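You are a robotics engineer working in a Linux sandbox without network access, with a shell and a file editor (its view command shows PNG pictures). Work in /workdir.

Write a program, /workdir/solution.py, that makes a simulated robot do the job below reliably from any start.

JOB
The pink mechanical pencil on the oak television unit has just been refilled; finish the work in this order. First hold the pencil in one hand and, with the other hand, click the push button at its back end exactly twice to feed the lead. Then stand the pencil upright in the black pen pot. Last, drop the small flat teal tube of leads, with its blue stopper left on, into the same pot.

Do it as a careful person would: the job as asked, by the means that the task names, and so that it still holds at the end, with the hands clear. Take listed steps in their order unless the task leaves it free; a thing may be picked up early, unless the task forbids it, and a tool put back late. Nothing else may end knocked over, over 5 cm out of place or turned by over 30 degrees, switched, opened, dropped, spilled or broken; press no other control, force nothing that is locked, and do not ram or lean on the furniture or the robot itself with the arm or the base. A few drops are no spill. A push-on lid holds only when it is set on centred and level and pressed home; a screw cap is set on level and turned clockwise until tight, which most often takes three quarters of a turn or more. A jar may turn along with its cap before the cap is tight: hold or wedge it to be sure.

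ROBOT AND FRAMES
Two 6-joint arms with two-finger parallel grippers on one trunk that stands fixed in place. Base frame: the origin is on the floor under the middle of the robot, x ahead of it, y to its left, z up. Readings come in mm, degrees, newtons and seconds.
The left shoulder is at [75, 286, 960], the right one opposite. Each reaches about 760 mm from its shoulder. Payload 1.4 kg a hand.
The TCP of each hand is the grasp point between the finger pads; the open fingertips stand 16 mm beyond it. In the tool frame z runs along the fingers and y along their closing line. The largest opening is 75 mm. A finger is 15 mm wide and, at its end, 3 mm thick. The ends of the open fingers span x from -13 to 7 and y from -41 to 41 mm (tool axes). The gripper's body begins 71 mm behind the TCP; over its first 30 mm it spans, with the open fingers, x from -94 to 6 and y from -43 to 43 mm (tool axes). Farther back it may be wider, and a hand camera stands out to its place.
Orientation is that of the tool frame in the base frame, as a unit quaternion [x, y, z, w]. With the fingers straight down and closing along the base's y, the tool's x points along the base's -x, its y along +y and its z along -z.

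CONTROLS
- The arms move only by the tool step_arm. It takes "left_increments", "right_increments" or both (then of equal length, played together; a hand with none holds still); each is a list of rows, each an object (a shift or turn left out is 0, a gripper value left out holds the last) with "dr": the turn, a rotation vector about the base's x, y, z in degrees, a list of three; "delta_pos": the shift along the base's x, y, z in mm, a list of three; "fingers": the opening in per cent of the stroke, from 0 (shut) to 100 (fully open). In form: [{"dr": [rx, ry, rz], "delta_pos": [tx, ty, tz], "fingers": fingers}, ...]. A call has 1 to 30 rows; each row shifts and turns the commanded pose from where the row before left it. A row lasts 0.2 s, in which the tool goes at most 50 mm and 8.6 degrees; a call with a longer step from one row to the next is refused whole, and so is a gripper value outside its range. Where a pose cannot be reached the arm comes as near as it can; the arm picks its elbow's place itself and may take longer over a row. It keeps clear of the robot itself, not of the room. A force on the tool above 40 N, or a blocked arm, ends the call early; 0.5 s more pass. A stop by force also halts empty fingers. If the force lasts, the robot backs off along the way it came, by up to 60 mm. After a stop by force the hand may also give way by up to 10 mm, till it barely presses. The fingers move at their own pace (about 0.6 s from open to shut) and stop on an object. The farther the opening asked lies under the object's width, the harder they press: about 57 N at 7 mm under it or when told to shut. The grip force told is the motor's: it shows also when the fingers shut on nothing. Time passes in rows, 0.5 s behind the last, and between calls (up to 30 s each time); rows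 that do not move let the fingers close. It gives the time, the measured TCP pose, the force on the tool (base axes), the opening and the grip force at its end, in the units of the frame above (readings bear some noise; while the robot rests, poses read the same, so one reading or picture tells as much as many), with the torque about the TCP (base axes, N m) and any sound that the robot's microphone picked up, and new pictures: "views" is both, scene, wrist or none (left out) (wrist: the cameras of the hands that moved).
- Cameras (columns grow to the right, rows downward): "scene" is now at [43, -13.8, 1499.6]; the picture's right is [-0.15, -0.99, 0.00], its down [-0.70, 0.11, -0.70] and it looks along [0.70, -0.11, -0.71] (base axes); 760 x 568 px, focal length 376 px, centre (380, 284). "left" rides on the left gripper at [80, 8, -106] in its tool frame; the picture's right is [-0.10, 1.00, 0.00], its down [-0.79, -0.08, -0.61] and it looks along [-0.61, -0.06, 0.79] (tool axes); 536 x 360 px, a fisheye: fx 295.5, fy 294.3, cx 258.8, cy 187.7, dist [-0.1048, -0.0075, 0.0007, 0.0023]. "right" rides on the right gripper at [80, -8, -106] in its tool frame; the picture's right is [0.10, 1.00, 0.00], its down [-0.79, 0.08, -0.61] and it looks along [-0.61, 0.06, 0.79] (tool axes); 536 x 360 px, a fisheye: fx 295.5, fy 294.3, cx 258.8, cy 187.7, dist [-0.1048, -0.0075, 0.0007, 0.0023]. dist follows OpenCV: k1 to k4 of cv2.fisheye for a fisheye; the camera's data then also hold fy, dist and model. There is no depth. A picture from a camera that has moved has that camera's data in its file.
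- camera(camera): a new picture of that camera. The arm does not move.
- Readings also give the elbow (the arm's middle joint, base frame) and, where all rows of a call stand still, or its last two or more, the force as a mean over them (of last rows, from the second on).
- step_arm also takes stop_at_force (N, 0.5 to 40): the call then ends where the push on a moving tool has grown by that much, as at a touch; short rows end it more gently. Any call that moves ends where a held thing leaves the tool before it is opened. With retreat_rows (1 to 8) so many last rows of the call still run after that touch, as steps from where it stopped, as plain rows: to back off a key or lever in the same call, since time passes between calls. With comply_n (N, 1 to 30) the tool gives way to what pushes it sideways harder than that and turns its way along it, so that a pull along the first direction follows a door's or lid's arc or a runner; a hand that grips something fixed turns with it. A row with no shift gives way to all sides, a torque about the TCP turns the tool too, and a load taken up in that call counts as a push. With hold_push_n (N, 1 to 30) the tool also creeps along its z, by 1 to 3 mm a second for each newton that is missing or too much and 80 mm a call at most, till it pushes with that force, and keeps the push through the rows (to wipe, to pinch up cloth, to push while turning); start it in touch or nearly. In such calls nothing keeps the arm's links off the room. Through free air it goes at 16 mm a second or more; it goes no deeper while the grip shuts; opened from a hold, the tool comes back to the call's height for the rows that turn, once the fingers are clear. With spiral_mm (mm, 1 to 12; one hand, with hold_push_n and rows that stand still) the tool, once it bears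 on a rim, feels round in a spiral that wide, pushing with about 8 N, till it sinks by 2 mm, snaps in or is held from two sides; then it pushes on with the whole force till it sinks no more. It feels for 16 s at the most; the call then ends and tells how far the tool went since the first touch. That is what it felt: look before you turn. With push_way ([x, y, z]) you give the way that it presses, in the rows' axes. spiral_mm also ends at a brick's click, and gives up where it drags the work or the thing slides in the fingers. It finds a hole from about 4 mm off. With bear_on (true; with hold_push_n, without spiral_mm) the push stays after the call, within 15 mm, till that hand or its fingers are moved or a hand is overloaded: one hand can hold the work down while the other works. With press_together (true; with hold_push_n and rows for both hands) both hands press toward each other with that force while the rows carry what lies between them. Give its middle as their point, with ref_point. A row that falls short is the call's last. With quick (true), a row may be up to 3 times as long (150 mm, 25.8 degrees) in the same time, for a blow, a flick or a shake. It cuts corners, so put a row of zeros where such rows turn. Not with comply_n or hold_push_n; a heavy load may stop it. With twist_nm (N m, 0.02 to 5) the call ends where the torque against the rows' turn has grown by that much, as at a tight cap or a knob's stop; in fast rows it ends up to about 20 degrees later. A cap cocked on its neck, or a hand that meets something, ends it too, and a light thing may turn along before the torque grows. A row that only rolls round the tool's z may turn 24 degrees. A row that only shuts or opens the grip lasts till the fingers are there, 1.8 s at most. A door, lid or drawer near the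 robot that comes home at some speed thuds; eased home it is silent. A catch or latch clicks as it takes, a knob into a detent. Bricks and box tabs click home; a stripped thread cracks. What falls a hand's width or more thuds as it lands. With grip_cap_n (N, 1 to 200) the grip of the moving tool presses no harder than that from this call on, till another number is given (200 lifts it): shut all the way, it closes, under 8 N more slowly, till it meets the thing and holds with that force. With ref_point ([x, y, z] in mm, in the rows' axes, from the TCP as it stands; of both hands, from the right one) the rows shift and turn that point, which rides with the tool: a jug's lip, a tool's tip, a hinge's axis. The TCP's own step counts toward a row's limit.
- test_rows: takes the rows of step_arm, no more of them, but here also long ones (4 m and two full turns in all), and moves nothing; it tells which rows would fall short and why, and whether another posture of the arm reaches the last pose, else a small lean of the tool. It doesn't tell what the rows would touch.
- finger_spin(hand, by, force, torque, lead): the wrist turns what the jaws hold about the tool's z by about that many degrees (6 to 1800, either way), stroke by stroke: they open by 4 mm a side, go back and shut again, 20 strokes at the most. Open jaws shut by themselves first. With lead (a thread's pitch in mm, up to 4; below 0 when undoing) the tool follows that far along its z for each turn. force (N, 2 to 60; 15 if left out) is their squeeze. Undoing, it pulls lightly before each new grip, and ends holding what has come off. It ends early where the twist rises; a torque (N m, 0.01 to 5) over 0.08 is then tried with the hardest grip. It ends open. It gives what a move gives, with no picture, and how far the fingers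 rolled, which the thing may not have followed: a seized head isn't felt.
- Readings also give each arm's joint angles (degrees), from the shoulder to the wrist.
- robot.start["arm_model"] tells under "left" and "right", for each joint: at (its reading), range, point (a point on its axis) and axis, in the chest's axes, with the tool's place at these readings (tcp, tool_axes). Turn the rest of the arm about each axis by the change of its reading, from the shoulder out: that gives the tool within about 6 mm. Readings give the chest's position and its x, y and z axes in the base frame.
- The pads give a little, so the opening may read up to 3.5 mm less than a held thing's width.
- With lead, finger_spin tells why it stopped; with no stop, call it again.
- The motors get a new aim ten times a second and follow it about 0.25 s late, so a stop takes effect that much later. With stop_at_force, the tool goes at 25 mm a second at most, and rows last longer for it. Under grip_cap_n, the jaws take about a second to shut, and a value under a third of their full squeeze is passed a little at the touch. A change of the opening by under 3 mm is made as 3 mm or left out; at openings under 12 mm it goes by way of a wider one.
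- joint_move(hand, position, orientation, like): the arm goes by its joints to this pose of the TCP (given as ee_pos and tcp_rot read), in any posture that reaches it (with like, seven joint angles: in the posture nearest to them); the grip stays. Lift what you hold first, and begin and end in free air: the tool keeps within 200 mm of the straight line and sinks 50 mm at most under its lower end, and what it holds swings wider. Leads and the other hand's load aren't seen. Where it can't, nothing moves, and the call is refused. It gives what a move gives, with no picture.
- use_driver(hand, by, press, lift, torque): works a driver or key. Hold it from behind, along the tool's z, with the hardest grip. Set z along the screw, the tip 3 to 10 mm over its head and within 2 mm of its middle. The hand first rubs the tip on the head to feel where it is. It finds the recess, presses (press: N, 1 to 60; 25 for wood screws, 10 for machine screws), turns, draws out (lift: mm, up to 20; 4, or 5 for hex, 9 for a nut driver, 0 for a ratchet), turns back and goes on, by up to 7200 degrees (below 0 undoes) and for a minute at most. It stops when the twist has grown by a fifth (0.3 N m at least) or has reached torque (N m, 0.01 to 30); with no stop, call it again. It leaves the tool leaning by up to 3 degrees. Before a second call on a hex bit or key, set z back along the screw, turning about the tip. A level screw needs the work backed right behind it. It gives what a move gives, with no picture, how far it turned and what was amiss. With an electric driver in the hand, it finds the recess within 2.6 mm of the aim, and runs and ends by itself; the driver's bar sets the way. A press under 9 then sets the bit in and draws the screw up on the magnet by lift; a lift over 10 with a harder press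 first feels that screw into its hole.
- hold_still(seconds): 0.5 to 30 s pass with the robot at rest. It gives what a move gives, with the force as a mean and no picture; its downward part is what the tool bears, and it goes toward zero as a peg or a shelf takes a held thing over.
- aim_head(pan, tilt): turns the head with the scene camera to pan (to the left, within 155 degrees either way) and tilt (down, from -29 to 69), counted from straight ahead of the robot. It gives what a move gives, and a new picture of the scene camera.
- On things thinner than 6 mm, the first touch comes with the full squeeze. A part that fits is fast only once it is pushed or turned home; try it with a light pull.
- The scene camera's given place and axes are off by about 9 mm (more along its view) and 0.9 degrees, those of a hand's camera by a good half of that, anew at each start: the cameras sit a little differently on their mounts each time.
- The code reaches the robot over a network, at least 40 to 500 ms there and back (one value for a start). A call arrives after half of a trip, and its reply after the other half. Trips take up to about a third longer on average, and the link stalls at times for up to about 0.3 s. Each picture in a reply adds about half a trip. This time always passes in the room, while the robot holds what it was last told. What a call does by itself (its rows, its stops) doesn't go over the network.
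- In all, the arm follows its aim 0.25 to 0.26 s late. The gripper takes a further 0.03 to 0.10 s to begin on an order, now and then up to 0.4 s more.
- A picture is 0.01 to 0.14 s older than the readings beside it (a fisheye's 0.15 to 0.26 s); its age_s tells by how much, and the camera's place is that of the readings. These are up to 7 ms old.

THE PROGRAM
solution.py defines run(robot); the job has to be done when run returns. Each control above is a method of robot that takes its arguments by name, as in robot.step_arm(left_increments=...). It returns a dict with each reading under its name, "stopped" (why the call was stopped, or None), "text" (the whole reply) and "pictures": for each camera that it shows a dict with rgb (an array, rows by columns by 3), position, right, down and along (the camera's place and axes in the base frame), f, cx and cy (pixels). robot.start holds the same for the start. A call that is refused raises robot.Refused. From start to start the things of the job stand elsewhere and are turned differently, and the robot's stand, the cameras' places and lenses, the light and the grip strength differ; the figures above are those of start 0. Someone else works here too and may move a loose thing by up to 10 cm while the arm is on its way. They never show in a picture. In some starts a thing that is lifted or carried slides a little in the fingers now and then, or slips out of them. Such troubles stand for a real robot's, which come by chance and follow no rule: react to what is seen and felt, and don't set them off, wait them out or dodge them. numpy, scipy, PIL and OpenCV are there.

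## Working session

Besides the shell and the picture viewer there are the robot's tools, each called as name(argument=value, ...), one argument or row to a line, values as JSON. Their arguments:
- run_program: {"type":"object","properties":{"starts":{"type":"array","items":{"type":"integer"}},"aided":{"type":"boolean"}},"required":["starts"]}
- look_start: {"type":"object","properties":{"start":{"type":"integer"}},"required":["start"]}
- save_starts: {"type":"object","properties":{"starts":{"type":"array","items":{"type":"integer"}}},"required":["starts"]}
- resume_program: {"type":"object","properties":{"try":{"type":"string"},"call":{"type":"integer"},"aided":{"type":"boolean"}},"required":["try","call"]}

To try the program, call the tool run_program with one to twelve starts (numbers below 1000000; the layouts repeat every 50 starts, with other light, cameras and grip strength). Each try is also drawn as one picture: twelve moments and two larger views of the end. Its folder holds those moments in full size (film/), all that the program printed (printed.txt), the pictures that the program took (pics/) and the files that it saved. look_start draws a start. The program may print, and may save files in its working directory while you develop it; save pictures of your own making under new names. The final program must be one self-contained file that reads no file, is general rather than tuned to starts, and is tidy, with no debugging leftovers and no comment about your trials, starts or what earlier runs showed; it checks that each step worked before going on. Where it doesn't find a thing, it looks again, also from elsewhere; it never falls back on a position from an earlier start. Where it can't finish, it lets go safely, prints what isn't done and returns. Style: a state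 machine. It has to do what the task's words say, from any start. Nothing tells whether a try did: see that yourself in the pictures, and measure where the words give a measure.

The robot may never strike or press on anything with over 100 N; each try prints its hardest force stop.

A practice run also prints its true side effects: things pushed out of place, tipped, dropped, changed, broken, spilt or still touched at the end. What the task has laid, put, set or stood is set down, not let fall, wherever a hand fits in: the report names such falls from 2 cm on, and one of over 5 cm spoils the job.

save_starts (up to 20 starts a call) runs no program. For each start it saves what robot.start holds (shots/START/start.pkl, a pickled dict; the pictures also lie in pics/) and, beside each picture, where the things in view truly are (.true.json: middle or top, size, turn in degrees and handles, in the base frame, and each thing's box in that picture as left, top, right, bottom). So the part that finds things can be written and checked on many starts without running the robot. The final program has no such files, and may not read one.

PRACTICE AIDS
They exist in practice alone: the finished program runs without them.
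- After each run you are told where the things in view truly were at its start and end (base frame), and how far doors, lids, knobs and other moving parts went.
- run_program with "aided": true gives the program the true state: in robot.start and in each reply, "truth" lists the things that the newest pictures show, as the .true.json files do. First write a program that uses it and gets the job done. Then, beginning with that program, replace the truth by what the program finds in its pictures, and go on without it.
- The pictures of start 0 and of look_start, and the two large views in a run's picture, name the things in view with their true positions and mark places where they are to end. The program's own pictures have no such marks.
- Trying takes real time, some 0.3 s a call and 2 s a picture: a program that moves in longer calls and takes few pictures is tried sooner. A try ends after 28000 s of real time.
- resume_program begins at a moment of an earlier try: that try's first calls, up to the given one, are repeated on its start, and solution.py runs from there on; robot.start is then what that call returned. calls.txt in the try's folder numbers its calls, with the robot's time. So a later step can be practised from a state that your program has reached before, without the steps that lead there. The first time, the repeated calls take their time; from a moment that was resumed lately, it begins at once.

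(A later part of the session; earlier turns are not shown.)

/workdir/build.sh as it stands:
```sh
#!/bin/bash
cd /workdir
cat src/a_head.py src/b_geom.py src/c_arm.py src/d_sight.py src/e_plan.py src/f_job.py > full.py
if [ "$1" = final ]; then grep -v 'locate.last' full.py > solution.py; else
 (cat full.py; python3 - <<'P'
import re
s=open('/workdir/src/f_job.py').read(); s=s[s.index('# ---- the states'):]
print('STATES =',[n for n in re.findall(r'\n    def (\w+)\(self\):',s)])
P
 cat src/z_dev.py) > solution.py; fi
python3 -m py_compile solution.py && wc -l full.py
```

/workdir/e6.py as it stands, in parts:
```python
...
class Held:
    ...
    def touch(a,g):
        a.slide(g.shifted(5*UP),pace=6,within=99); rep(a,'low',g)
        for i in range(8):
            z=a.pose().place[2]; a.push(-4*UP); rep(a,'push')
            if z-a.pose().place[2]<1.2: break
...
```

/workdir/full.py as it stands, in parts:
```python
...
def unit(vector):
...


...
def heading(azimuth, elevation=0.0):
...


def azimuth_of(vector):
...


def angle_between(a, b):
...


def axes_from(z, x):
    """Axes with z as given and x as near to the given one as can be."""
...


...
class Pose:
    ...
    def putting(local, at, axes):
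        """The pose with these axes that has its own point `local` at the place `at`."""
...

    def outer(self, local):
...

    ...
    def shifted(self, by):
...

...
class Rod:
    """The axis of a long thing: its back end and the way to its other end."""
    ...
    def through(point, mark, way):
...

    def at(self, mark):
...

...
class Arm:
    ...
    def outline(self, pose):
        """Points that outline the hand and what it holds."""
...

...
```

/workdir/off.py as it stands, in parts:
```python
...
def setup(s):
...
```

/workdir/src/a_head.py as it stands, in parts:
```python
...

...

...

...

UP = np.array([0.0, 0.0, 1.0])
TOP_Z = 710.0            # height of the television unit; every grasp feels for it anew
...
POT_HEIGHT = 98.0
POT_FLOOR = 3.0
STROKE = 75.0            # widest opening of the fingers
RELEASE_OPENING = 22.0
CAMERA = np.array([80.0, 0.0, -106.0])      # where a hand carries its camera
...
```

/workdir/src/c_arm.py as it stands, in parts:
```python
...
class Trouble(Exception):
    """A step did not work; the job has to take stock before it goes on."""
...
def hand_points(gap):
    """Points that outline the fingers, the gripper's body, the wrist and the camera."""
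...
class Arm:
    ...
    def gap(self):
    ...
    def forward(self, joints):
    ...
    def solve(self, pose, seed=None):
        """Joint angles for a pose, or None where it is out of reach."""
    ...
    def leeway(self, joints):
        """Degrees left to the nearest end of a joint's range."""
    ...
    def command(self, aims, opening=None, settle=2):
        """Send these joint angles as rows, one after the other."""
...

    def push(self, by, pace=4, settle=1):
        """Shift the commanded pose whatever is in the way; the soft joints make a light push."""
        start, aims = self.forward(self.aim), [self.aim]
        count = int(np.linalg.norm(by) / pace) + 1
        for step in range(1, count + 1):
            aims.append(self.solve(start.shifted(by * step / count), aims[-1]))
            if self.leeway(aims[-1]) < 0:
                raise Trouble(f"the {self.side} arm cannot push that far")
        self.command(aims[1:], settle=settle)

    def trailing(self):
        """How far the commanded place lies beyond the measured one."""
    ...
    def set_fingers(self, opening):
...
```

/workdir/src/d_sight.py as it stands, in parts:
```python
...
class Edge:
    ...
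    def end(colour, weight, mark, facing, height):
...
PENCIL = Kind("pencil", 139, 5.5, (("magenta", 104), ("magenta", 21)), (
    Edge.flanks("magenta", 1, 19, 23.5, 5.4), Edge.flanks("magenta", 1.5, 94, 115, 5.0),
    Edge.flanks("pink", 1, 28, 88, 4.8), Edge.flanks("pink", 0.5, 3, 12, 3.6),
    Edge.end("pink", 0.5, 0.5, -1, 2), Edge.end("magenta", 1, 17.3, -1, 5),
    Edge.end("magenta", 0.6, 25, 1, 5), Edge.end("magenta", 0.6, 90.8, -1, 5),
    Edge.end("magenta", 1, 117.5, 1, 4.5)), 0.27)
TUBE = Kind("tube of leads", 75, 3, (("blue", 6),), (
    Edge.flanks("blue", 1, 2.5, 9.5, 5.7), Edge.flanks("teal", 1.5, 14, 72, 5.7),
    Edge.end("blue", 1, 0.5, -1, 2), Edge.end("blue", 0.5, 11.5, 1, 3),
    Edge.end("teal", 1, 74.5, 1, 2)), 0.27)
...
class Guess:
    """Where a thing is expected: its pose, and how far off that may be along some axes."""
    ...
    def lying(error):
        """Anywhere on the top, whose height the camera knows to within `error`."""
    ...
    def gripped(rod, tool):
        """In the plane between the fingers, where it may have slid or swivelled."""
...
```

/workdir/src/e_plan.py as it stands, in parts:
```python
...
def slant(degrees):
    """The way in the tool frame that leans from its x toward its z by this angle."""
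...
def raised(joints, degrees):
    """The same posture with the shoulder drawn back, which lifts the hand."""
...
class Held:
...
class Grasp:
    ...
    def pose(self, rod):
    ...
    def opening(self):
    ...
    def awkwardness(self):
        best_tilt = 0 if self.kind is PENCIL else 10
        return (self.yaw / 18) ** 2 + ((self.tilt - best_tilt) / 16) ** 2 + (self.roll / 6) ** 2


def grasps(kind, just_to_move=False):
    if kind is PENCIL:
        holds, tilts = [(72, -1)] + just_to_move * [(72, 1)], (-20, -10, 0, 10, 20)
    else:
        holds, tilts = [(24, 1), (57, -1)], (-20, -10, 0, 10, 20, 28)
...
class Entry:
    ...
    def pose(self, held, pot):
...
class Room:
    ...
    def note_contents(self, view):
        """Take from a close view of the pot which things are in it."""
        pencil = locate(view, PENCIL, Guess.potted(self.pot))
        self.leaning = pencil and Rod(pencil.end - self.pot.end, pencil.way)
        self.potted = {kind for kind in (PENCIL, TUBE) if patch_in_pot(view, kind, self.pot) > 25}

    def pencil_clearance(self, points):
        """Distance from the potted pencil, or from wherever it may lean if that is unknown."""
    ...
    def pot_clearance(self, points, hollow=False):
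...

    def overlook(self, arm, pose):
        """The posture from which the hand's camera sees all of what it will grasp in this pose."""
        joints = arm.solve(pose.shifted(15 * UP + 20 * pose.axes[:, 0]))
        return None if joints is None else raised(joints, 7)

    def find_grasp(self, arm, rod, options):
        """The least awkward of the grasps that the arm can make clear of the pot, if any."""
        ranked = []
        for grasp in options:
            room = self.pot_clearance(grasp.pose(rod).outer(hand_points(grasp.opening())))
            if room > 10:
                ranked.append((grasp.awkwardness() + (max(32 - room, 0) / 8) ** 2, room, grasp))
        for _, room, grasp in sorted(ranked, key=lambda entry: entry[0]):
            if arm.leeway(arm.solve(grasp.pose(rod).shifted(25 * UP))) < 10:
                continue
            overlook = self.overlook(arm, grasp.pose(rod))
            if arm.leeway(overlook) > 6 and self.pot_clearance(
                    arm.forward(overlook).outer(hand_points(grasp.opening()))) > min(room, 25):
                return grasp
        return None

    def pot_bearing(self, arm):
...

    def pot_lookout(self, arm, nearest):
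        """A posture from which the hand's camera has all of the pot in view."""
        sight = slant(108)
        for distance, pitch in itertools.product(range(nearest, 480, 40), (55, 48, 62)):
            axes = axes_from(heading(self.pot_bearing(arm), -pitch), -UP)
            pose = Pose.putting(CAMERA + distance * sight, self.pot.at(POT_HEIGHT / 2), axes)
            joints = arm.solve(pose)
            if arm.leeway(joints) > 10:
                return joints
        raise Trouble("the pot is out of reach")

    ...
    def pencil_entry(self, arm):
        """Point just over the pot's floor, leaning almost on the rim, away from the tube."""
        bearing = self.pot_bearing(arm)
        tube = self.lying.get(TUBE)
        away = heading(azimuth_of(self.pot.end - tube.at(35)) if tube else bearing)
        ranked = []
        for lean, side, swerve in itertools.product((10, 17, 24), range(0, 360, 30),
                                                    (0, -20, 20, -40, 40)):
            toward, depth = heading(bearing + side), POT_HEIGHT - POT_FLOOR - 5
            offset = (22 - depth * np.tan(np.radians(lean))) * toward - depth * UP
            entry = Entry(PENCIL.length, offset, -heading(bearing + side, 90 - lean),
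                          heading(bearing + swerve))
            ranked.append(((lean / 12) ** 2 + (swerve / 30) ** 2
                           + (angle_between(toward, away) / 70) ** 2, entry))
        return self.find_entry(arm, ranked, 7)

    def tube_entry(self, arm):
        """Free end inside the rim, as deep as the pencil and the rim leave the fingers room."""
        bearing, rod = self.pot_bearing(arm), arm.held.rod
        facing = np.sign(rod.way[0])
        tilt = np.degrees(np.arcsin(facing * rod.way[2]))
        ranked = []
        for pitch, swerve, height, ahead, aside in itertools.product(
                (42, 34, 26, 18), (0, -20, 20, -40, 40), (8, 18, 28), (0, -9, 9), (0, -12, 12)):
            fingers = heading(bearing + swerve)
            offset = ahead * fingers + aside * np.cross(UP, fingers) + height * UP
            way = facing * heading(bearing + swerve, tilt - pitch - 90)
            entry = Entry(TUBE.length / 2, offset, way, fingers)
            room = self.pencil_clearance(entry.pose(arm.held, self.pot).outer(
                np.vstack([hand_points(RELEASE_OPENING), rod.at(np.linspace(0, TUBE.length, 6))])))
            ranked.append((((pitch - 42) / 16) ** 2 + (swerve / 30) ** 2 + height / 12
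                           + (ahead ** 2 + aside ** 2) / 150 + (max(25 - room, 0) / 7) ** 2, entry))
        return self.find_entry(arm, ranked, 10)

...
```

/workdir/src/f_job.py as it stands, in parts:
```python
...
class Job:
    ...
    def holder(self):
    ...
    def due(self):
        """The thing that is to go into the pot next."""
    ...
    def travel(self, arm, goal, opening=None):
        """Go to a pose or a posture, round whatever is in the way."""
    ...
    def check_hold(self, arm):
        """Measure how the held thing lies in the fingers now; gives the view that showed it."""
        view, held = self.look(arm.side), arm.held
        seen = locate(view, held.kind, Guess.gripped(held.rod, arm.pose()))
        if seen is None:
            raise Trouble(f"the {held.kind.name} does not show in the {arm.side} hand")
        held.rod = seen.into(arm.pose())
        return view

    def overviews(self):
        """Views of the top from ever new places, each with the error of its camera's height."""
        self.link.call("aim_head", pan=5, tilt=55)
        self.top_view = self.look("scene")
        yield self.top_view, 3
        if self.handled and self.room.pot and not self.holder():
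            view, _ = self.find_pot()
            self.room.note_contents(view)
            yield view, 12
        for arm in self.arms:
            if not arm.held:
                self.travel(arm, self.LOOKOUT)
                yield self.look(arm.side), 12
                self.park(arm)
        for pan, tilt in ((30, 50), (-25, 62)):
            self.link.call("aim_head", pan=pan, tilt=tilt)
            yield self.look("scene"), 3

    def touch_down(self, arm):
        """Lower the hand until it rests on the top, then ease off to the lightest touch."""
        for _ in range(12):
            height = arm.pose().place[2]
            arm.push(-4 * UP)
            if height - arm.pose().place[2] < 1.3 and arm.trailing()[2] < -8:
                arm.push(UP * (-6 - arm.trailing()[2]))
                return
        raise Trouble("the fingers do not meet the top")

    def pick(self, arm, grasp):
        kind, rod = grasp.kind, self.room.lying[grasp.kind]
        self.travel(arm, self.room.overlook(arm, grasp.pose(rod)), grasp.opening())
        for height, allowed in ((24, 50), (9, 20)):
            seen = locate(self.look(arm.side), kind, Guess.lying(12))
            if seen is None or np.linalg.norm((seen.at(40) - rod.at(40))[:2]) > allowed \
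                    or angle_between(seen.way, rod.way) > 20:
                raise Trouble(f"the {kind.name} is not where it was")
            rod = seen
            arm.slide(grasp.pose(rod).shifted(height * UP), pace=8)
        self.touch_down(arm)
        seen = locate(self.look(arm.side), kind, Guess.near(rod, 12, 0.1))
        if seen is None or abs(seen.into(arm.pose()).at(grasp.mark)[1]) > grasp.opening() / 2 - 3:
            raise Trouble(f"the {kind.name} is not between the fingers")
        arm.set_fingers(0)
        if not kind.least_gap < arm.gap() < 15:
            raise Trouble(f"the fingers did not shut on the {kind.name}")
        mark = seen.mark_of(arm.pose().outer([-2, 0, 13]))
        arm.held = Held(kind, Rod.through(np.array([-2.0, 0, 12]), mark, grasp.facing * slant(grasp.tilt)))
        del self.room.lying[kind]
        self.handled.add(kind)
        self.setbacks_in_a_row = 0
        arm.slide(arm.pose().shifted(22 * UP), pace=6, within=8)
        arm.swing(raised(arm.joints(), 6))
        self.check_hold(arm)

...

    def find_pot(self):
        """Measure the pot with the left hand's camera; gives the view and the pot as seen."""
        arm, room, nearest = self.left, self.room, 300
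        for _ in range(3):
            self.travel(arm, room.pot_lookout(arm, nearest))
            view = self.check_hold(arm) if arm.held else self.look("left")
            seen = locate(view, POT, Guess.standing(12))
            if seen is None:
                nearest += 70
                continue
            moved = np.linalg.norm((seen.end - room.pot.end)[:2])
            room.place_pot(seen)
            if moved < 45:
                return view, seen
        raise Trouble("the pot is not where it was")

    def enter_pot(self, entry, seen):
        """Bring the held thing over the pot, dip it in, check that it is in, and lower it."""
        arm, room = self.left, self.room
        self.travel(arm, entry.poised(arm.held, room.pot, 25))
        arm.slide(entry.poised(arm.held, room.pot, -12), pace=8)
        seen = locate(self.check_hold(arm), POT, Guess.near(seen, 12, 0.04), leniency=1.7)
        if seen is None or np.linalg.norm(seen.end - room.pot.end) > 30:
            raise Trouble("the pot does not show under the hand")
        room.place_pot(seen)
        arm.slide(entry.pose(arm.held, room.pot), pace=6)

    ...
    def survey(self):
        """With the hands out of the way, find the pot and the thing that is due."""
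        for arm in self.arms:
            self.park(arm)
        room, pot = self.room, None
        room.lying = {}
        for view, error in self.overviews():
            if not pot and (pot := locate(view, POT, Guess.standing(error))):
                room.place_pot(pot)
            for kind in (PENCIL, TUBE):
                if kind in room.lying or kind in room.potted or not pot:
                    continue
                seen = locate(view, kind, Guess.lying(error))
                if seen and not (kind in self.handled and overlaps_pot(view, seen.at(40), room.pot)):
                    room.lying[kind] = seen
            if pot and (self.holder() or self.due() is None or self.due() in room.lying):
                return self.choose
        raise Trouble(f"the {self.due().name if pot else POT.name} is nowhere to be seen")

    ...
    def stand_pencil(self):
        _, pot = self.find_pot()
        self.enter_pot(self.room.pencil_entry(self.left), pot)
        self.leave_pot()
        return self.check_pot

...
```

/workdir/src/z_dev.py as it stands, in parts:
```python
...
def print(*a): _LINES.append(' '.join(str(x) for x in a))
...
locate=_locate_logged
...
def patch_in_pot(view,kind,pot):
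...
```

View /workdir/v/a.png

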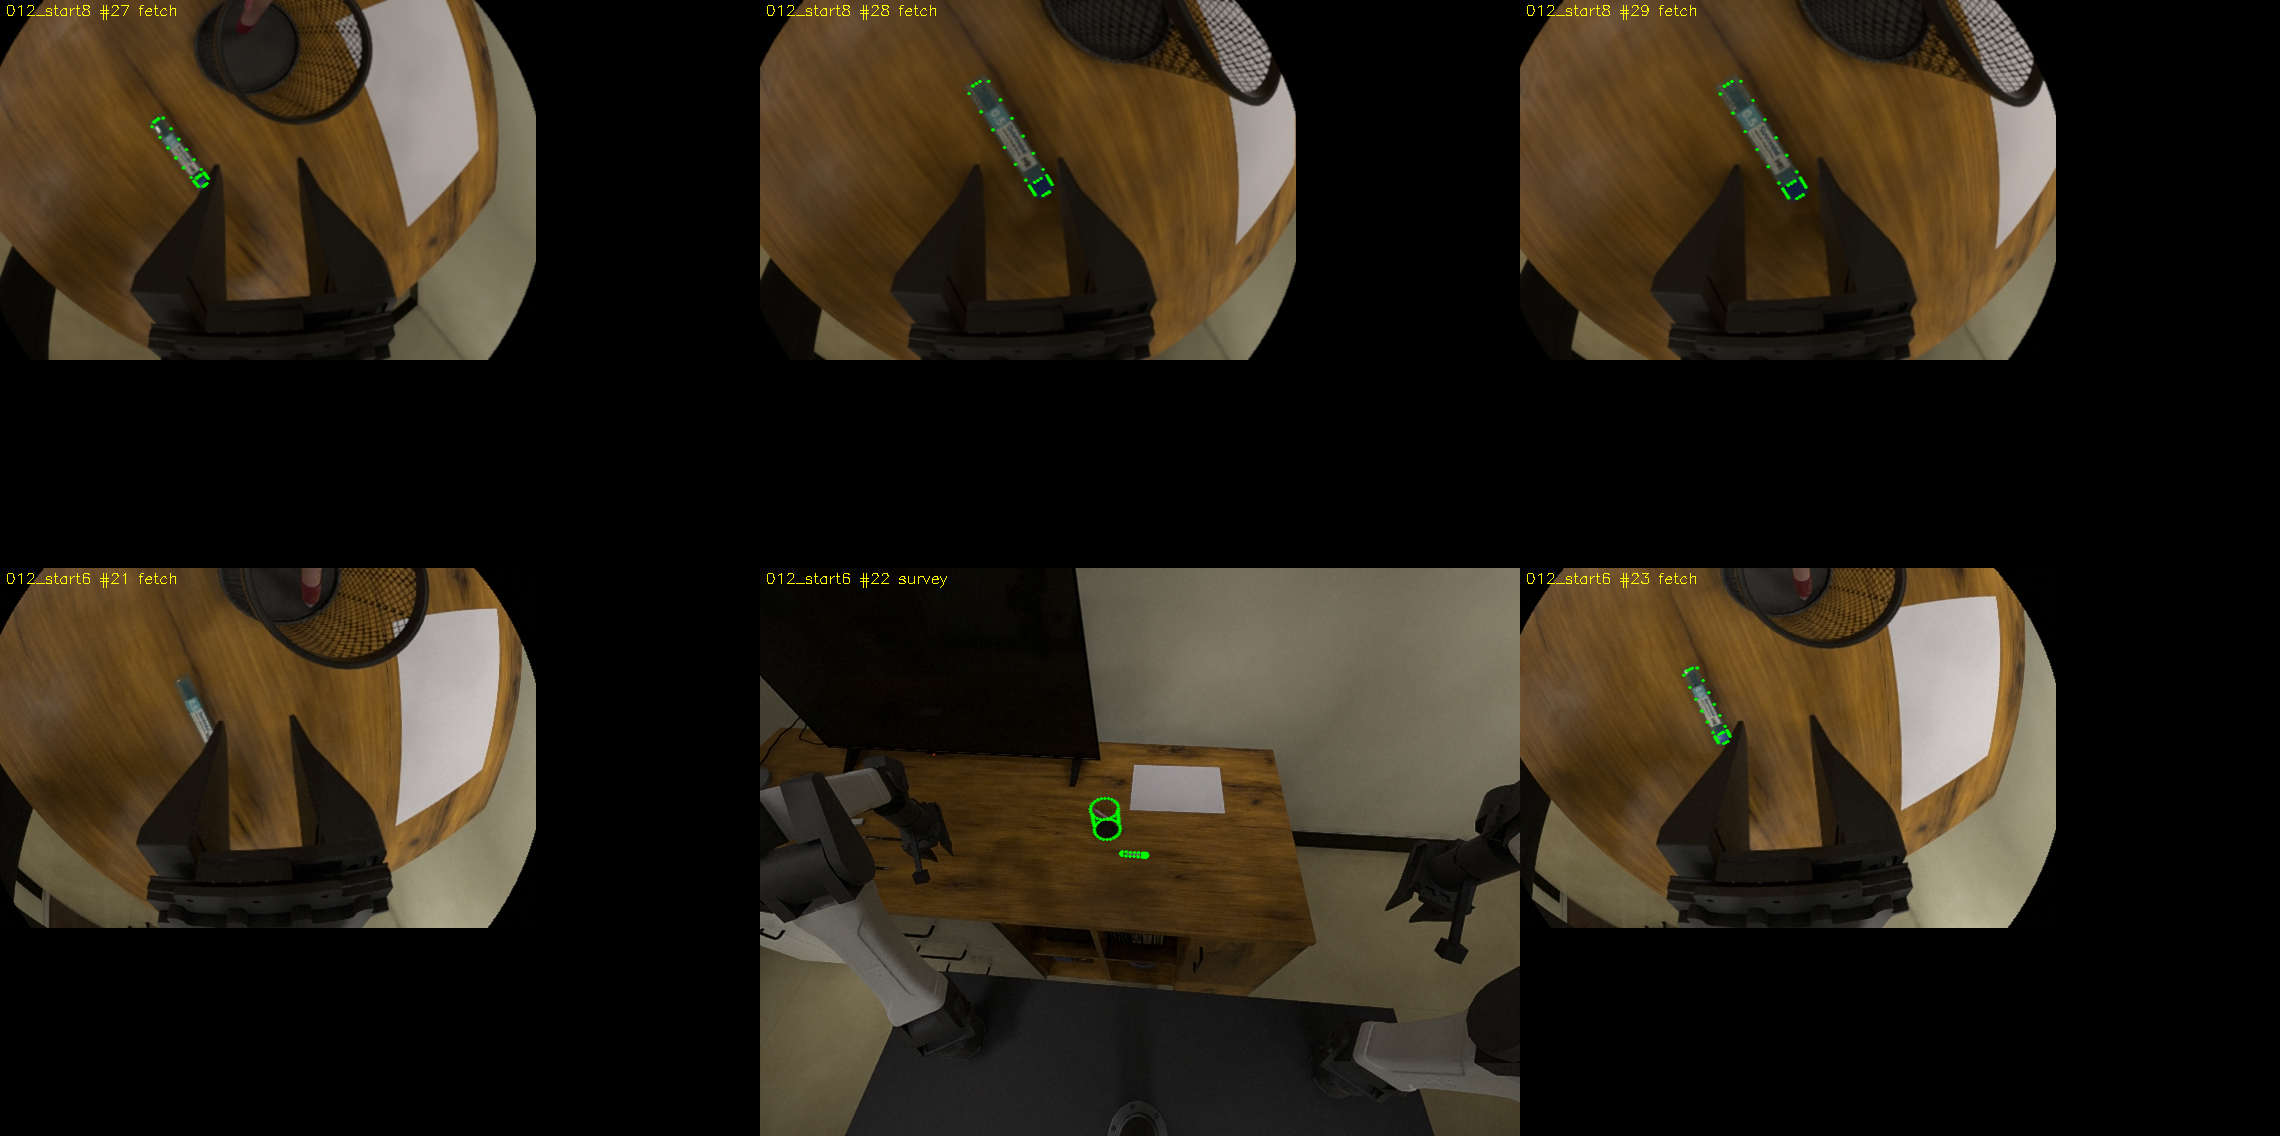

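```bash
cd /workdir; python3 - <<'P'
def sub(path,*pairs):
    s=open(path).read()
    for a,b in pairs:
        assert s.count(a)==1,(path,a,s.count(a))
        s=s.replace(a,b)
    open(path,'w').write(s)
open('ed.py','w').write('''def sub(path,*pairs):
    s=open('/workdir/src/'+path).read()
    for a,b in pairs:
        assert s.count(a)==1,(path,a,s.count(a))
        s=s.replace(a,b)
    open('/workdir/src/'+path,'w').write(s)
''')
sub('src/a_head.py',('RELEASE_OPENING = 22.0','RELEASE_OPENING = 25.0'),('POT_FLOOR = 3.0','POT_FLOOR = 4.0'))
sub('src/e_plan.py',
('''        best_tilt = 0 if self.kind is PENCIL else 10
        return (self.yaw / 18) ** 2 + ((self.tilt - best_tilt) / 16) ** 2 + (self.roll / 6) ** 2
''','''        best_tilt = 0 if self.kind is PENCIL else 10
        return ((self.yaw / 18) ** 2 + ((self.tilt - best_tilt) / 16) ** 2
                + (self.roll / (1.5 * self.kind.radius)) ** 2)

    def overlook(self, rod):
        """The pose from which the hand's camera sees the thing clear of the fingers."""
        return Pose.putting([6, 0, 105], rod.at(0.45 * self.kind.length), self.pose(rod).axes)
'''),
('''    def overlook(self, arm, pose):
        """The posture from which the hand's camera sees all of what it will grasp in this pose."""
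        joints = arm.solve(pose.shifted(15 * UP + 20 * pose.axes[:, 0]))
        return None if joints is None else raised(joints, 7)

''',''),
('''        ranked = []
        for grasp in options:
            room = self.pot_clearance(grasp.pose(rod).outer(hand_points(grasp.opening())))
            if room > 10:
                ranked.append((grasp.awkwardness() + (max(32 - room, 0) / 8) ** 2, room, grasp))
        for _, room, grasp in sorted(ranked, key=lambda entry: entry[0]):
            if arm.leeway(arm.solve(grasp.pose(rod).shifted(25 * UP))) < 10:
                continue
            overlook = self.overlook(arm, grasp.pose(rod))
            if arm.leeway(overlook) > 6 and self.pot_clearance(
                    arm.forward(overlook).outer(hand_points(grasp.opening()))) > min(room, 25):
                return grasp
        return None
''','''        outward = heading(azimuth_of(rod.end - arm.pivots[0]))
        ranked = []
        for grasp in options:
            hand = hand_points(grasp.opening())
            room = min(self.pot_clearance(grasp.pose(rod).outer(hand)),
                       self.pot_clearance(grasp.overlook(rod).outer(hand)))
            if room > 8:
                cost = grasp.awkwardness() + (max(27 - room, 0) / 7) ** 2
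                ranked += [(cost, 22, grasp), (cost + 2, 8, grasp)]
        for _, spare_reach, grasp in sorted(ranked, key=lambda option: option[0]):
            if all(arm.leeway(arm.solve(pose)) > 4 for pose in (
                    grasp.pose(rod).shifted(spare_reach * outward), grasp.overlook(rod))):
                return grasp
        return None
'''),
('''    def pot_lookout(self, arm, nearest):
        """A posture from which the hand's camera has all of the pot in view."""
        sight = slant(108)
        for distance, pitch in itertools.product(range(nearest, 480, 40), (55, 48, 62)):
            axes = axes_from(heading(self.pot_bearing(arm), -pitch), -UP)
''','''    def pot_lookout(self, arm, nearest, swerve, steepest):
        """A posture from which the hand's camera has all of the pot in view."""
        sight = slant(108)
        for distance, pitch in itertools.product(range(nearest, 480, 40), range(steepest, 45, -7)):
            axes = axes_from(heading(self.pot_bearing(arm) + swerve, -pitch), -UP)
'''),
('''        self.potted = {kind for kind in (PENCIL, TUBE) if patch_in_pot(view, kind, self.pot) > 25}
''','''        self.potted |= {kind for kind in (PENCIL, TUBE) if patch_in_pot(view, kind, self.pot) > 25}
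'''),
('itertools.product((10, 17, 24), range(0, 360, 30),','itertools.product((9, 15, 22), range(0, 360, 30),'),
('offset = (22 - depth * np.tan','offset = (27 - depth * np.tan'),
('ranked.append(((lean / 12) ** 2','ranked.append(((lean / 9) ** 2'),
)
sub('src/f_job.py',
('''        seen = locate(view, held.kind, Guess.gripped(held.rod, arm.pose()))
''','''        seen = locate(view, held.kind, Guess.gripped(held.rod, arm.pose()), leniency=1.4)
'''),
('''        """Lower the hand until it rests on the top, then ease off to the lightest touch."""
        for _ in range(12):
            height = arm.pose().place[2]
            arm.push(-4 * UP)
            if height - arm.pose().place[2] < 1.3 and arm.trailing()[2] < -8:
                arm.push(UP * (-6 - arm.trailing()[2]))
                return
        raise Trouble("the fingers do not meet the top")
''','''        """Lower the hand until it, or what it holds, rests lightly on something."""
        for _ in range(12):
            height = arm.pose().place[2]
            arm.push(-4 * UP)
            if height - arm.pose().place[2] < 1.3 and arm.trailing()[2] < -9.5:
                return
        raise Trouble(f"the {arm.side} hand finds nothing to rest on")
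'''),
('self.travel(arm, self.room.overlook(arm, grasp.pose(rod)), grasp.opening())','self.travel(arm, grasp.overlook(rod), grasp.opening())'),
('''        arm.set_fingers(0)
        if not kind.least_gap < arm.gap() < 15:
''','''        arm.push(-3 * UP, opening=19)
        arm.set_fingers(0)
        if not kind.least_gap < arm.gap() < 15:
'''),
('''    def find_pot(self):
        """Measure the pot with the left hand's camera; gives the view and the pot as seen."""
        arm, room, nearest = self.left, self.room, 300
        for _ in range(3):
            self.travel(arm, room.pot_lookout(arm, nearest))
''','''    def find_pot(self, swerve=0, steepest=55):
        """Measure the pot with the left hand's camera; gives the view and the pot as seen."""
        arm, room, nearest = self.left, self.room, 300
        for _ in range(3):
            self.travel(arm, room.pot_lookout(arm, nearest, swerve, steepest))
'''),
('''            view, _ = self.find_pot()
            self.room.note_contents(view)
            yield view, 12
''','''            yield self.look_into_pot(), 12
'''),
('''    def enter_pot(self, entry, seen):''','''    def look_into_pot(self):
        """Look from several sides, since one thing may hide the other; gives the last view."""
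        self.room.potted = set()
        for swerve, steepest in ((0, 55), (-25, 76), (25, 76)):
            view, _ = self.find_pot(swerve, steepest)
            self.room.note_contents(view)
            if self.room.potted >= self.handled:
                break
        return view

    def enter_pot(self, entry, seen):'''),
('''                if kind in room.lying or kind in room.potted or not pot:
                    continue
''','''                if kind in room.lying or kind in room.potted or not pot or self.holder():
                    continue
'''),
('''        self.enter_pot(self.room.pencil_entry(self.left), pot)
''','''        self.enter_pot(self.room.pencil_entry(self.left), pot)
        self.touch_down(self.left)
'''),
('''        view, _ = self.find_pot()
        self.room.note_contents(view)
        return self.due() and self.survey
''','''        self.look_into_pot()
        return self.due() and self.survey
'''),
)
sub('src/c_arm.py',
('def push(self, by, pace=4, settle=1):','def push(self, by, pace=4, opening=None, settle=1):'),
('self.command(aims[1:], settle=settle)','self.command(aims[1:], opening, settle)'))
P
cat t5.py | head -30; ./build.sh
cat > t7.py <<'P'
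from off import *
t0=time.time()
for s in range(50):
    L,R,room,T=setup(s)
    pen=Rod.through(T['mechanical pencil'],78,heading(90)); tube=Rod.through(T['lead tube'],39.5,heading(90))
    pen.end[2]=TOP_Z+5.5; tube.end[2]=TOP_Z+3
    g=room.find_grasp(R,pen,grasps(PENCIL)); room.lying[TUBE]=tube
    L.held=Held(PENCIL,Rod.through(np.array([-3.0,0,3]),25,slant(47)))
    e=room.pencil_entry(L); lean=angle_between(e.way,-UP); room.potted={PENCIL}; room.leaning=Rod(e.offset-139*e.way+[0,0,-5]-6*unit(e.way*[1,1,0]),e.way)
    L.held=None
    h=room.find_grasp(L,tube,grasps(TUBE))
    lk=[]
    for sw,st in ((0,55),(-25,76),(25,76)):
        try: room.pot_lookout(L,300,sw,st); lk.append(1)
        except Trouble: lk.append(0)
    f=lambda g: g and (g.facing,g.yaw,g.tilt,g.roll)
    print(s,T['mechanical pencil'][:2],T['pen pot'][:2],f(g),f(h),round(lean),lk if 0 in lk else '',round(room.pot_clearance(h.pose(tube).outer(hand_points(h.opening())))) if h else '')
print(time.time()-t0)
P
python3 t7.py
```

```text
from off import *
for s in range(0,50):
    L,R,room,T=setup(s); t=time.time()
    pen=Rod.through(T['mechanical pencil'],78,heading(90)); tube=Rod.through(T['lead tube'],39.5,heading(90)); room.lying[TUBE]=tube
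    L.held=Held(PENCIL,Rod.through(np.array([-3.,0,3]),25,slant(45)))
    e=room.pencil_entry(L); p=e.pose(L.held,room.pot); lo=L.forward(room.pot_lookout(L))
    room.potted[PENCIL]=L.held.rod.out_of(p); L.held=None
    h=room.find_grasp(L,tube,grasps(TUBE))
    f=lambda g:None if g is None else (g.facing,g.yaw,g.tilt,g.roll,round(room.pot_clearance(g.pose(tube).outer(hand_points(28)))))
    out=f"{s} {T['lead tube'][:2]} {T['pen pot'][:2]} lean {angle_between(e.way,-UP):.0f} to {azimuth_of(-e.way):.0f} pitch {90-angle_between(p.axes[:,2],-UP):.0f} look {lo.place[2]:.0f} | {f(h)}"
    if h:
        L.held=Held(TUBE,tube.into(h.pose(tube))); L.held.rod=Rod.through(np.array([-2.,0,13]),h.mark,h.facing*slant(h.tilt))
        e=room.tube_entry(L); p=e.pose(L.held,room.pot)
        out+=f" | pitch {90-angle_between(p.axes[:,2],-UP):.0f} off {e.offset} az {azimuth_of(e.fingers)-room.pot_bearing(L):.0f} clr {room.pencil_clearance(L.outline(p)):.0f}"
    print(out,round(time.time()-t,1))
1202 full.py
0 [ 500. -161.] [614. 230.] (-1, 0, 0, 0) (-1, 0, 20, 0) 9  61
1 [ 450. -111.] [584. 273.] (-1, 0, 0, 0) (-1, 0, 10, 0) 9  81
2 [ 500. -111.] [576. 231.] (-1, 0, 0, 0) (-1, 0, 0, 0) 9  25
3 [ 500. -111.] [602. 270.] (-1, 0, 0, 0) (-1, 0, 10, 0) 9  57
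4 [550. -61.] [682. 286.] (-1, 0, -10, 10) (-1, 0, 10, 0) 9  58
5 [ 500. -111.] [563. 200.] (-1, 0, 0, 0) (1, 0, 0, -5) 9  35
6 [ 550. -111.] [637. 151.] (-1, 0, -10, 5) (1, 0, -20, -5) 9  32
7 [ 500. -111.] [594. 281.] (-1, 0, 0, 0) (-1, 0, 10, 0) 9  62
8 [ 550. -111.] [639. 108.] (-1, 0, -10, 5) (1, 12, -20, -5) 9  21
9 [ 500. -111.] [601. 265.] (-1, 0, 0, 0) (-1, 0, 10, 0) 9  52
10 [500. -61.] [560. 256.] (-1, 0, 0, 5) (1, 0, 0, 0) 9  32
11 [ 500. -161.] [638. 212.] (-1, 0, 0, 0) (-1, 0, 20, 0) 9  68
12 [500. -61.] [604. 278.] (-1, 0, 0, 5) (-1, 0, 10, 0) 9  29
13 [450. -61.] [513. 303.] (-1, 0, 0, 0) (1, 0, 10, 0) 9  96
14 [ 500. -111.] [595. 171.] (-1, 0, 0, 0) (1, 0, -10, 0) 9  33
15 [ 450. -111.] [570. 195.] (-1, 0, 0, 0) (-1, 0, 10, 0) 9  35
16 [ 500. -111.] [624. 244.] (-1, 0, 0, 0) (-1, 0, 10, 0) 9  55
17 [ 550. -161.] [601. 105.] (-1, 0, 0, 5) (1, 24, -20, -5) 9  24
18 [ 500. -111.] [573. 266.] (-1, 0, 0, 0) (-1, 0, 10, 0) 9  39
19 [550. -61.] [645. 209.] (-1, 0, -10, 10) (-1, 12, 20, 0) 9  24
20 [550. -61.] [682. 339.] (-1, 0, -10, 10) (-1, 0, 10, 0) 9  91
21 [ 500. -161.] [619. 160.] (-1, 0, 0, 0) (-1, 0, 20, 0) 9  34
22 [500. -61.] [657. 284.] (-1, 0, 0, 5) (-1, 0, 10, 0) 9  80
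23 [ 550. -111.] [651. 250.] (-1, 0, -10, 5) (-1, 0, 10, 0) 9  41
24 [ 500. -111.] [585. 112.] (-1, 0, 0, 0) (1, 0, 0, -5) 9  33
25 [ 500. -111.] [578. 215.] (-1, 0, 0, 0) (1, 0, -10, 0) 9  35
26 [ 500. -111.] [625. 171.] (-1, 0, 0, 0) (-1, 0, 10, 0) 9  40
27 [450. -61.] [493. 247.] (-1, 0, 0, 0) (1, 0, 10, 0) 9  44
28 [500. -61.] [633. 241.] (-1, 0, 0, 5) (-1, 0, 10, 0) 9  48
29 [ 500. -111.] [558. 205.] (-1, 0, 0, 0) (1, 0, 0, -5) 9  36
30 [500. -61.] [528. 231.] (-1, 0, 0, 5) (1, -12, 10, 0) 9  34
31 [ 550. -161.] [619. 155.] (-1, 0, 0, 5) (1, 12, -20, -5) 9  44
32 [ 450. -111.] [606. 157.] (-1, 0, 0, 0) (-1, 0, 10, 0) 9  71
33 [ 550. -111.] [659. 100.] (-1, 0, -10, 5) (-1, 0, 10, 0) 9  24
34 [ 550. -161.] [685. 235.] (-1, 0, 0, 5) (-1, 0, 20, 0) 9  79
35 [500. -61.] [596. 160.] (-1, 0, 0, 5) (1, 0, 0, 0) 9  34
36 [ 450. -161.] [512. 204.] (-1, 0, 0, 0) (-1, -12, 10, 0) 9  31
37 [450. -61.] [477. 275.] (-1, 0, 0, 0) (1, 0, 10, 0) 9  64
38 [ 450. -111.] [547. 177.] (-1, 0, 0, 0) (1, 0, 0, 0) 9  42
39 [550. -61.] [619. 314.] (-1, 0, -10, 10) (-1, 0, 10, 0) 9  35
40 [ 550. -111.] [703. 214.] (-1, 0, -10, 5) (-1, 0, 10, 0) 9  70
41 [ 500. -111.] [519. 189.] (-1, 0, 0, 0) (1, -24, 10, -5) 9  34
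42 [ 450. -111.] [577. 178.] (-1, 0, 0, 0) (-1, 0, 10, 0) 9  42
43 [ 500. -161.] [582. 191.] (-1, 0, 0, 0) (-1, -12, 10, 0) 9  23
44 [550. -61.] [592. 266.] (-1, 0, -10, 10) (1, -24, 10, -5) 9  59
45 [ 550. -161.] [675. 215.] (-1, 0, 0, 5) (-1, 0, 20, 0) 9  59
46 [ 500. -111.] [580. 166.] (-1, 0, 0, 0) (1, 0, 0, -5) 9  34
47 [ 550. -161.] [640. 236.] (-1, 0, 0, 5) (-1, 0, 20, 0) 9  51
48 [ 500. -111.] [647. 171.] (-1, 0, 0, 0) (-1, 0, 10, 0) 9  62
49 [ 500. -111.] [518. 244.] (-1, 0, 0, 0) (-1, 0, 0, 0) 9  31
25.30758047103882
```

```bash
cd /workdir; python3 - <<'P'
from ed import sub
sub('e_plan.py',
('''        facing = np.sign(rod.way[0])
        tilt = np.degrees(np.arcsin(facing * rod.way[2]))
        ranked = []
        for pitch, swerve, height, ahead, aside in itertools.product(
                (42, 34, 26, 18), (0,''','''        facing = np.sign(rod.way[0])
        ranked = []
        for lean, swerve, height, ahead, aside in itertools.product(
                (32, 24, 16, 8), (0,'''),
('way = facing * heading(bearing + swerve, tilt - pitch - 90)','way = facing * heading(bearing + swerve, -90 - lean)'),
('(((pitch - 42) / 16) ** 2','(((lean - 24) / 16) ** 2'))
P
./build.sh; cat > t8.py <<'P'
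from off import *
t0=time.time()
for s in (4,6,8,13,20,37,40,41):
    L,R,room,T=setup(s); tube=Rod.through(T['lead tube'],39.5,heading(90));room.lying[TUBE]=tube
    L.held=Held(PENCIL,Rod.through(np.array([-3.0,0,3]),25,slant(47)))
    e=room.pencil_entry(L); room.potted={PENCIL}; room.leaning=Rod(e.offset-139*e.way+[0,0,-5]-6*unit(e.way*[1,1,0]),e.way)
    out=[]
    for tilt in (-20,0,20,28):
        L.held=Held(TUBE,Rod.through(np.array([-2.,0,13]),24,slant(tilt)))
        try:
            e=room.tube_entry(L); p=e.pose(L.held,room.pot)
            out.append(f"{angle_between(e.way,-UP):.0f} {np.round(e.offset).astype(int)} az{azimuth_of(e.fingers)-room.pot_bearing(L):.0f} c{room.pencil_clearance(L.outline(p)):.0f}")
        except Trouble: out.append('NONE')
    print(s,' | '.join(out))
print(time.time()-t0)
P
python3 t8.py
```

```text
1201 full.py
4 24 [ 8 -3  8] az-20 c21 | 24 [ 8 -3  8] az-20 c18 | 24 [ 8 -3  8] az-20 c24 | 16 [ 8 -3  8] az-20 c26
6 24 [ 7 -5  8] az-20 c21 | 24 [ 7 -5  8] az-20 c18 | 24 [ 7 -5  8] az-20 c24 | 24 [ 7 -5  8] az-20 c27
8 24 [ 7 -6  8] az-20 c21 | 24 [ 7 -6  8] az-20 c18 | 24 [ 7 -6  8] az-20 c24 | 16 [ 7 -6  8] az-20 c26
13 32 [-8 -3 18] az20 c25 | 24 [-9  0  8] az0 c29 | 24 [-9  0  8] az0 c29 | 24 [-9  0  8] az0 c29
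20 24 [ 9 -3  8] az-20 c21 | 24 [ 9 -3  8] az-20 c18 | 24 [ 9 -3  8] az-20 c24 | 16 [ 9 -3  8] az-20 c26
37 32 [-7 -5  8] az40 c24 | 24 [-9  1  8] az0 c29 | 24 [-9  1  8] az0 c29 | 24 [-9  1  8] az0 c29
40 24 [ 8 -4  8] az-20 c21 | 24 [ 8 -4  8] az-20 c18 | 16 [ 8 -4  8] az-20 c21 | 8 [ 8 -4  8] az-20 c23
41 32 [ 7 -5  8] az-20 c17 | 24 [ 7 -5  8] az-20 c18 | 24 [ 7 -5  8] az-20 c24 | 24 [ 7 -5  8] az-20 c27
4.186783313751221
```

run_program(
  starts=[8,17,19,20,24,31],
  aided=true,
)

```text
start 8: the program ran to its end; ended at 232 s after 107 calls; force stops 0; side effects: none; picture: runs/013_start8/film.png
truly, at the start (base frame, mm): mechanical pencil middle [550.0, -111.0, 716.0], turned 0.0 degrees; pen pot middle [639.0, 108.0, 759.0], turned 123.0 degrees; lead tube middle [550.0, 64.0, 713.0], turned 0.0 degrees
truly, at the end (base frame, mm): mechanical pencil middle [646.0, 131.0, 774.0], turned 164.0 degrees; pink pencil button middle [647.0, 144.0, 840.0], slid to -0.0 (shut 0.0, open 3.0); pen pot middle [640.0, 108.0, 759.0], turned 123.0 degrees; lead tube middle [642.0, 108.0, 733.0], turned -88.0 degrees; pen middle [450.0, 800.0, 715.0], turned -90.0 degrees; pen middle [550.0, 800.0, 715.0], turned -90.0 degrees; top grey drawer middle [521.0, 690.0, 549.0], slid to 0.0 (shut 0.0, open 400.0)
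truly, parts that move: top grey drawer slides from 0 (shut) to 400 (open) mm: 0 at the start, 0 to 0 on the way, 0 at the end; pink pencil button slides from 0 (shut) to 3 (open) mm: -0 at the start, -0 to 3 on the way, -0 at the end; wood door turns from 0 (shut) to 100 (open) degrees: 0 at the start, 0 to 0 on the way, 0 at the end
The job is done.
END t 231.7 clicks 2

start 17: the program ran to its end; ended at 273 s after 117 calls; force stops 0; side effects: none; picture: runs/013_start17/film.png
truly, at the start (base frame, mm): mechanical pencil middle [550.0, -161.0, 716.0], turned 0.0 degrees; pen pot middle [601.0, 105.0, 759.0], turned -2.0 degrees; lead tube middle [550.0, 14.0, 713.0], turned 0.0 degrees
truly, at the end (base frame, mm): mechanical pencil middle [619.0, 122.0, 774.0], turned 166.0 degrees; pink pencil button middle [629.0, 128.0, 841.0], slid to -0.0 (shut 0.0, open 3.0); pen pot middle [601.0, 105.0, 759.0], turned -2.0 degrees; lead tube middle [603.0, 105.0, 732.0], turned 68.0 degrees; pen middle [450.0, 750.0, 715.0], turned -90.0 degrees; pen middle [550.0, 750.0, 715.0], turned -90.0 degrees; top grey drawer middle [521.0, 640.0, 549.0], slid to 0.0 (shut 0.0, open 400.0); lead tube cap middle [574.0, 117.0, 746.0], turned 68.0 degrees
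truly, parts that move: top grey drawer slides from 0 (shut) to 400 (open) mm: 0 at the start, 0 to 0 on the way, 0 at the end; pink pencil button slides from 0 (shut) to 3 (open) mm: -0 at the start, -0 to 3 on the way, -0 at the end; wood door turns from 0 (shut) to 100 (open) degrees: 0 at the start, 0 to 0 on the way, 0 at the end
The job is done.
END t 273.1 clicks 2

start 19: the program ran to its end; ended at 228 s after 114 calls; force stops 0; side effects: none; picture: runs/013_start19/film.png
truly, at the start (base frame, mm): mechanical pencil middle [550.0, -61.0, 716.0], turned 0.0 degrees; pen pot middle [645.0, 209.0, 759.0], turned 137.0 degrees; lead tube middle [550.0, 115.0, 713.0], turned 0.0 degrees
truly, at the end (base frame, mm): mechanical pencil middle [628.0, 225.0, 773.0], turned 121.0 degrees; pink pencil button middle [619.0, 233.0, 840.0], slid to -0.0 (shut 0.0, open 3.0); pen pot middle [646.0, 209.0, 759.0], turned 137.0 degrees; lead tube middle [660.0, 203.0, 750.0], turned -124.0 degrees; pen middle [550.0, 850.0, 715.0], turned -90.0 degrees; top grey drawer middle [521.0, 740.0, 549.0], slid to 0.0 (shut 0.0, open 400.0)
truly, parts that move: top grey drawer slides from 0 (shut) to 400 (open) mm: 0 at the start, 0 to 0 on the way, 0 at the end; pink pencil button slides from 0 (shut) to 3 (open) mm: -0 at the start, -0 to 3 on the way, -0 at the end; wood door turns from 0 (shut) to 100 (open) degrees: 0 at the start, 0 to 0 on the way, 0 at the end
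The job is done.
END t 227.7 clicks 2

start 20: the program ran to its end; ended at 230 s after 109 calls; force stops 0; side effects: none; picture: runs/013_start20/film.png
truly, at the start (base frame, mm): mechanical pencil middle [550.0, -61.0, 716.0], turned 0.0 degrees; pen pot middle [682.0, 339.0, 759.0], turned -122.0 degrees; lead tube middle [550.0, 114.0, 713.0], turned 0.0 degrees
truly, at the end (base frame, mm): mechanical pencil middle [683.0, 345.0, 764.0], turned -162.0 degrees; pink pencil button middle [672.0, 382.0, 820.0], slid to -0.0 (shut 0.0, open 3.0); pen pot middle [681.0, 345.0, 759.0], turned -119.0 degrees; lead tube middle [684.0, 326.0, 748.0], turned -43.0 degrees; lead tube cap middle [662.0, 322.0, 722.0], turned -43.0 degrees; pen middle [550.0, 850.0, 715.0], turned -90.0 degrees; top grey drawer middle [521.0, 740.0, 549.0], slid to 0.0 (shut 0.0, open 400.0)
truly, parts that move: top grey drawer slides from 0 (shut) to 400 (open) mm: 0 at the start, 0 to 0 on the way, 0 at the end; pink pencil button slides from 0 (shut) to 3 (open) mm: -0 at the start, -0 to 3 on the way, -0 at the end; wood door turns from 0 (shut) to 100 (open) degrees: 0 at the start, 0 to 0 on the way, 0 at the end
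The job is done.
END t 229.5 clicks 2

start 24: the program ran to its end; ended at 257 s after 124 calls; force stops 0; side effects: none; picture: runs/013_start24/film.png
truly, at the start (base frame, mm): mechanical pencil middle [500.0, -111.0, 716.0], turned 0.0 degrees; pen pot middle [585.0, 112.0, 759.0], turned -44.0 degrees; lead tube middle [500.0, 64.0, 713.0], turned 0.0 degrees
truly, at the end (base frame, mm): mechanical pencil middle [592.0, 109.0, 764.0], turned -133.0 degrees; pink pencil button middle [573.0, 78.0, 821.0], slid to -0.0 (shut 0.0, open 3.0); pen pot middle [587.0, 111.0, 759.0], turned -44.0 degrees; lead tube middle [585.0, 129.0, 743.0], turned 58.0 degrees; pen middle [400.0, 800.0, 715.0], turned -90.0 degrees; pen middle [500.0, 800.0, 715.0], turned -90.0 degrees; top grey drawer middle [471.0, 690.0, 549.0], slid to 0.0 (shut 0.0, open 400.0)
truly, parts that move: top grey drawer slides from 0 (shut) to 400 (open) mm: 0 at the start, 0 to 0 on the way, 0 at the end; pink pencil button slides from 0 (shut) to 3 (open) mm: -0 at the start, -0 to 3 on the way, -0 at the end; wood door turns from 0 (shut) to 100 (open) degrees: 0 at the start, 0 to 0 on the way, 0 at the end
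The job is done.
END t 256.8 clicks 2

start 31: the program ran to its end; ended at 410 s after 195 calls; force stops 0; side effects: none; picture: runs/013_start31/film.png
truly, at the start (base frame, mm): mechanical pencil middle [550.0, -161.0, 716.0], turned 0.0 degrees; pen pot middle [619.0, 155.0, 759.0], turned 80.0 degrees; lead tube middle [550.0, 14.0, 713.0], turned 0.0 degrees
truly, at the end (base frame, mm): mechanical pencil middle [617.0, 159.0, 764.0], turned 161.0 degrees; pink pencil button middle [655.0, 170.0, 820.0], slid to -0.0 (shut 0.0, open 3.0); pen pot middle [620.0, 155.0, 759.0], turned 81.0 degrees; lead tube middle [626.0, 173.0, 789.0], turned -113.0 degrees; pen middle [450.0, 750.0, 715.0], turned -90.0 degrees; pen middle [550.0, 750.0, 715.0], turned -90.0 degrees; top grey drawer middle [521.0, 640.0, 549.0], slid to 0.0 (shut 0.0, open 400.0); lead tube cap middle [609.0, 165.0, 760.0], turned -113.0 degrees; eraser middle [600.0, 880.0, 716.0], turned -75.0 degrees
truly, parts that move: top grey drawer slides from 0 (shut) to 400 (open) mm: 0 at the start, 0 to 0 on the way, 0 at the end; pink pencil button slides from 0 (shut) to 3 (open) mm: -0 at the start, -0 to 3 on the way, -0 at the end; wood door turns from 0 (shut) to 100 (open) degrees: 0 at the start, 0 to 0 on the way, 0 at the end
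Setback: the pot does not show under the hand.
Setback: the pot does not show under the hand.
Setback: the pot does not show under the hand.
The job is done.
END t 410.1 clicks 2
```

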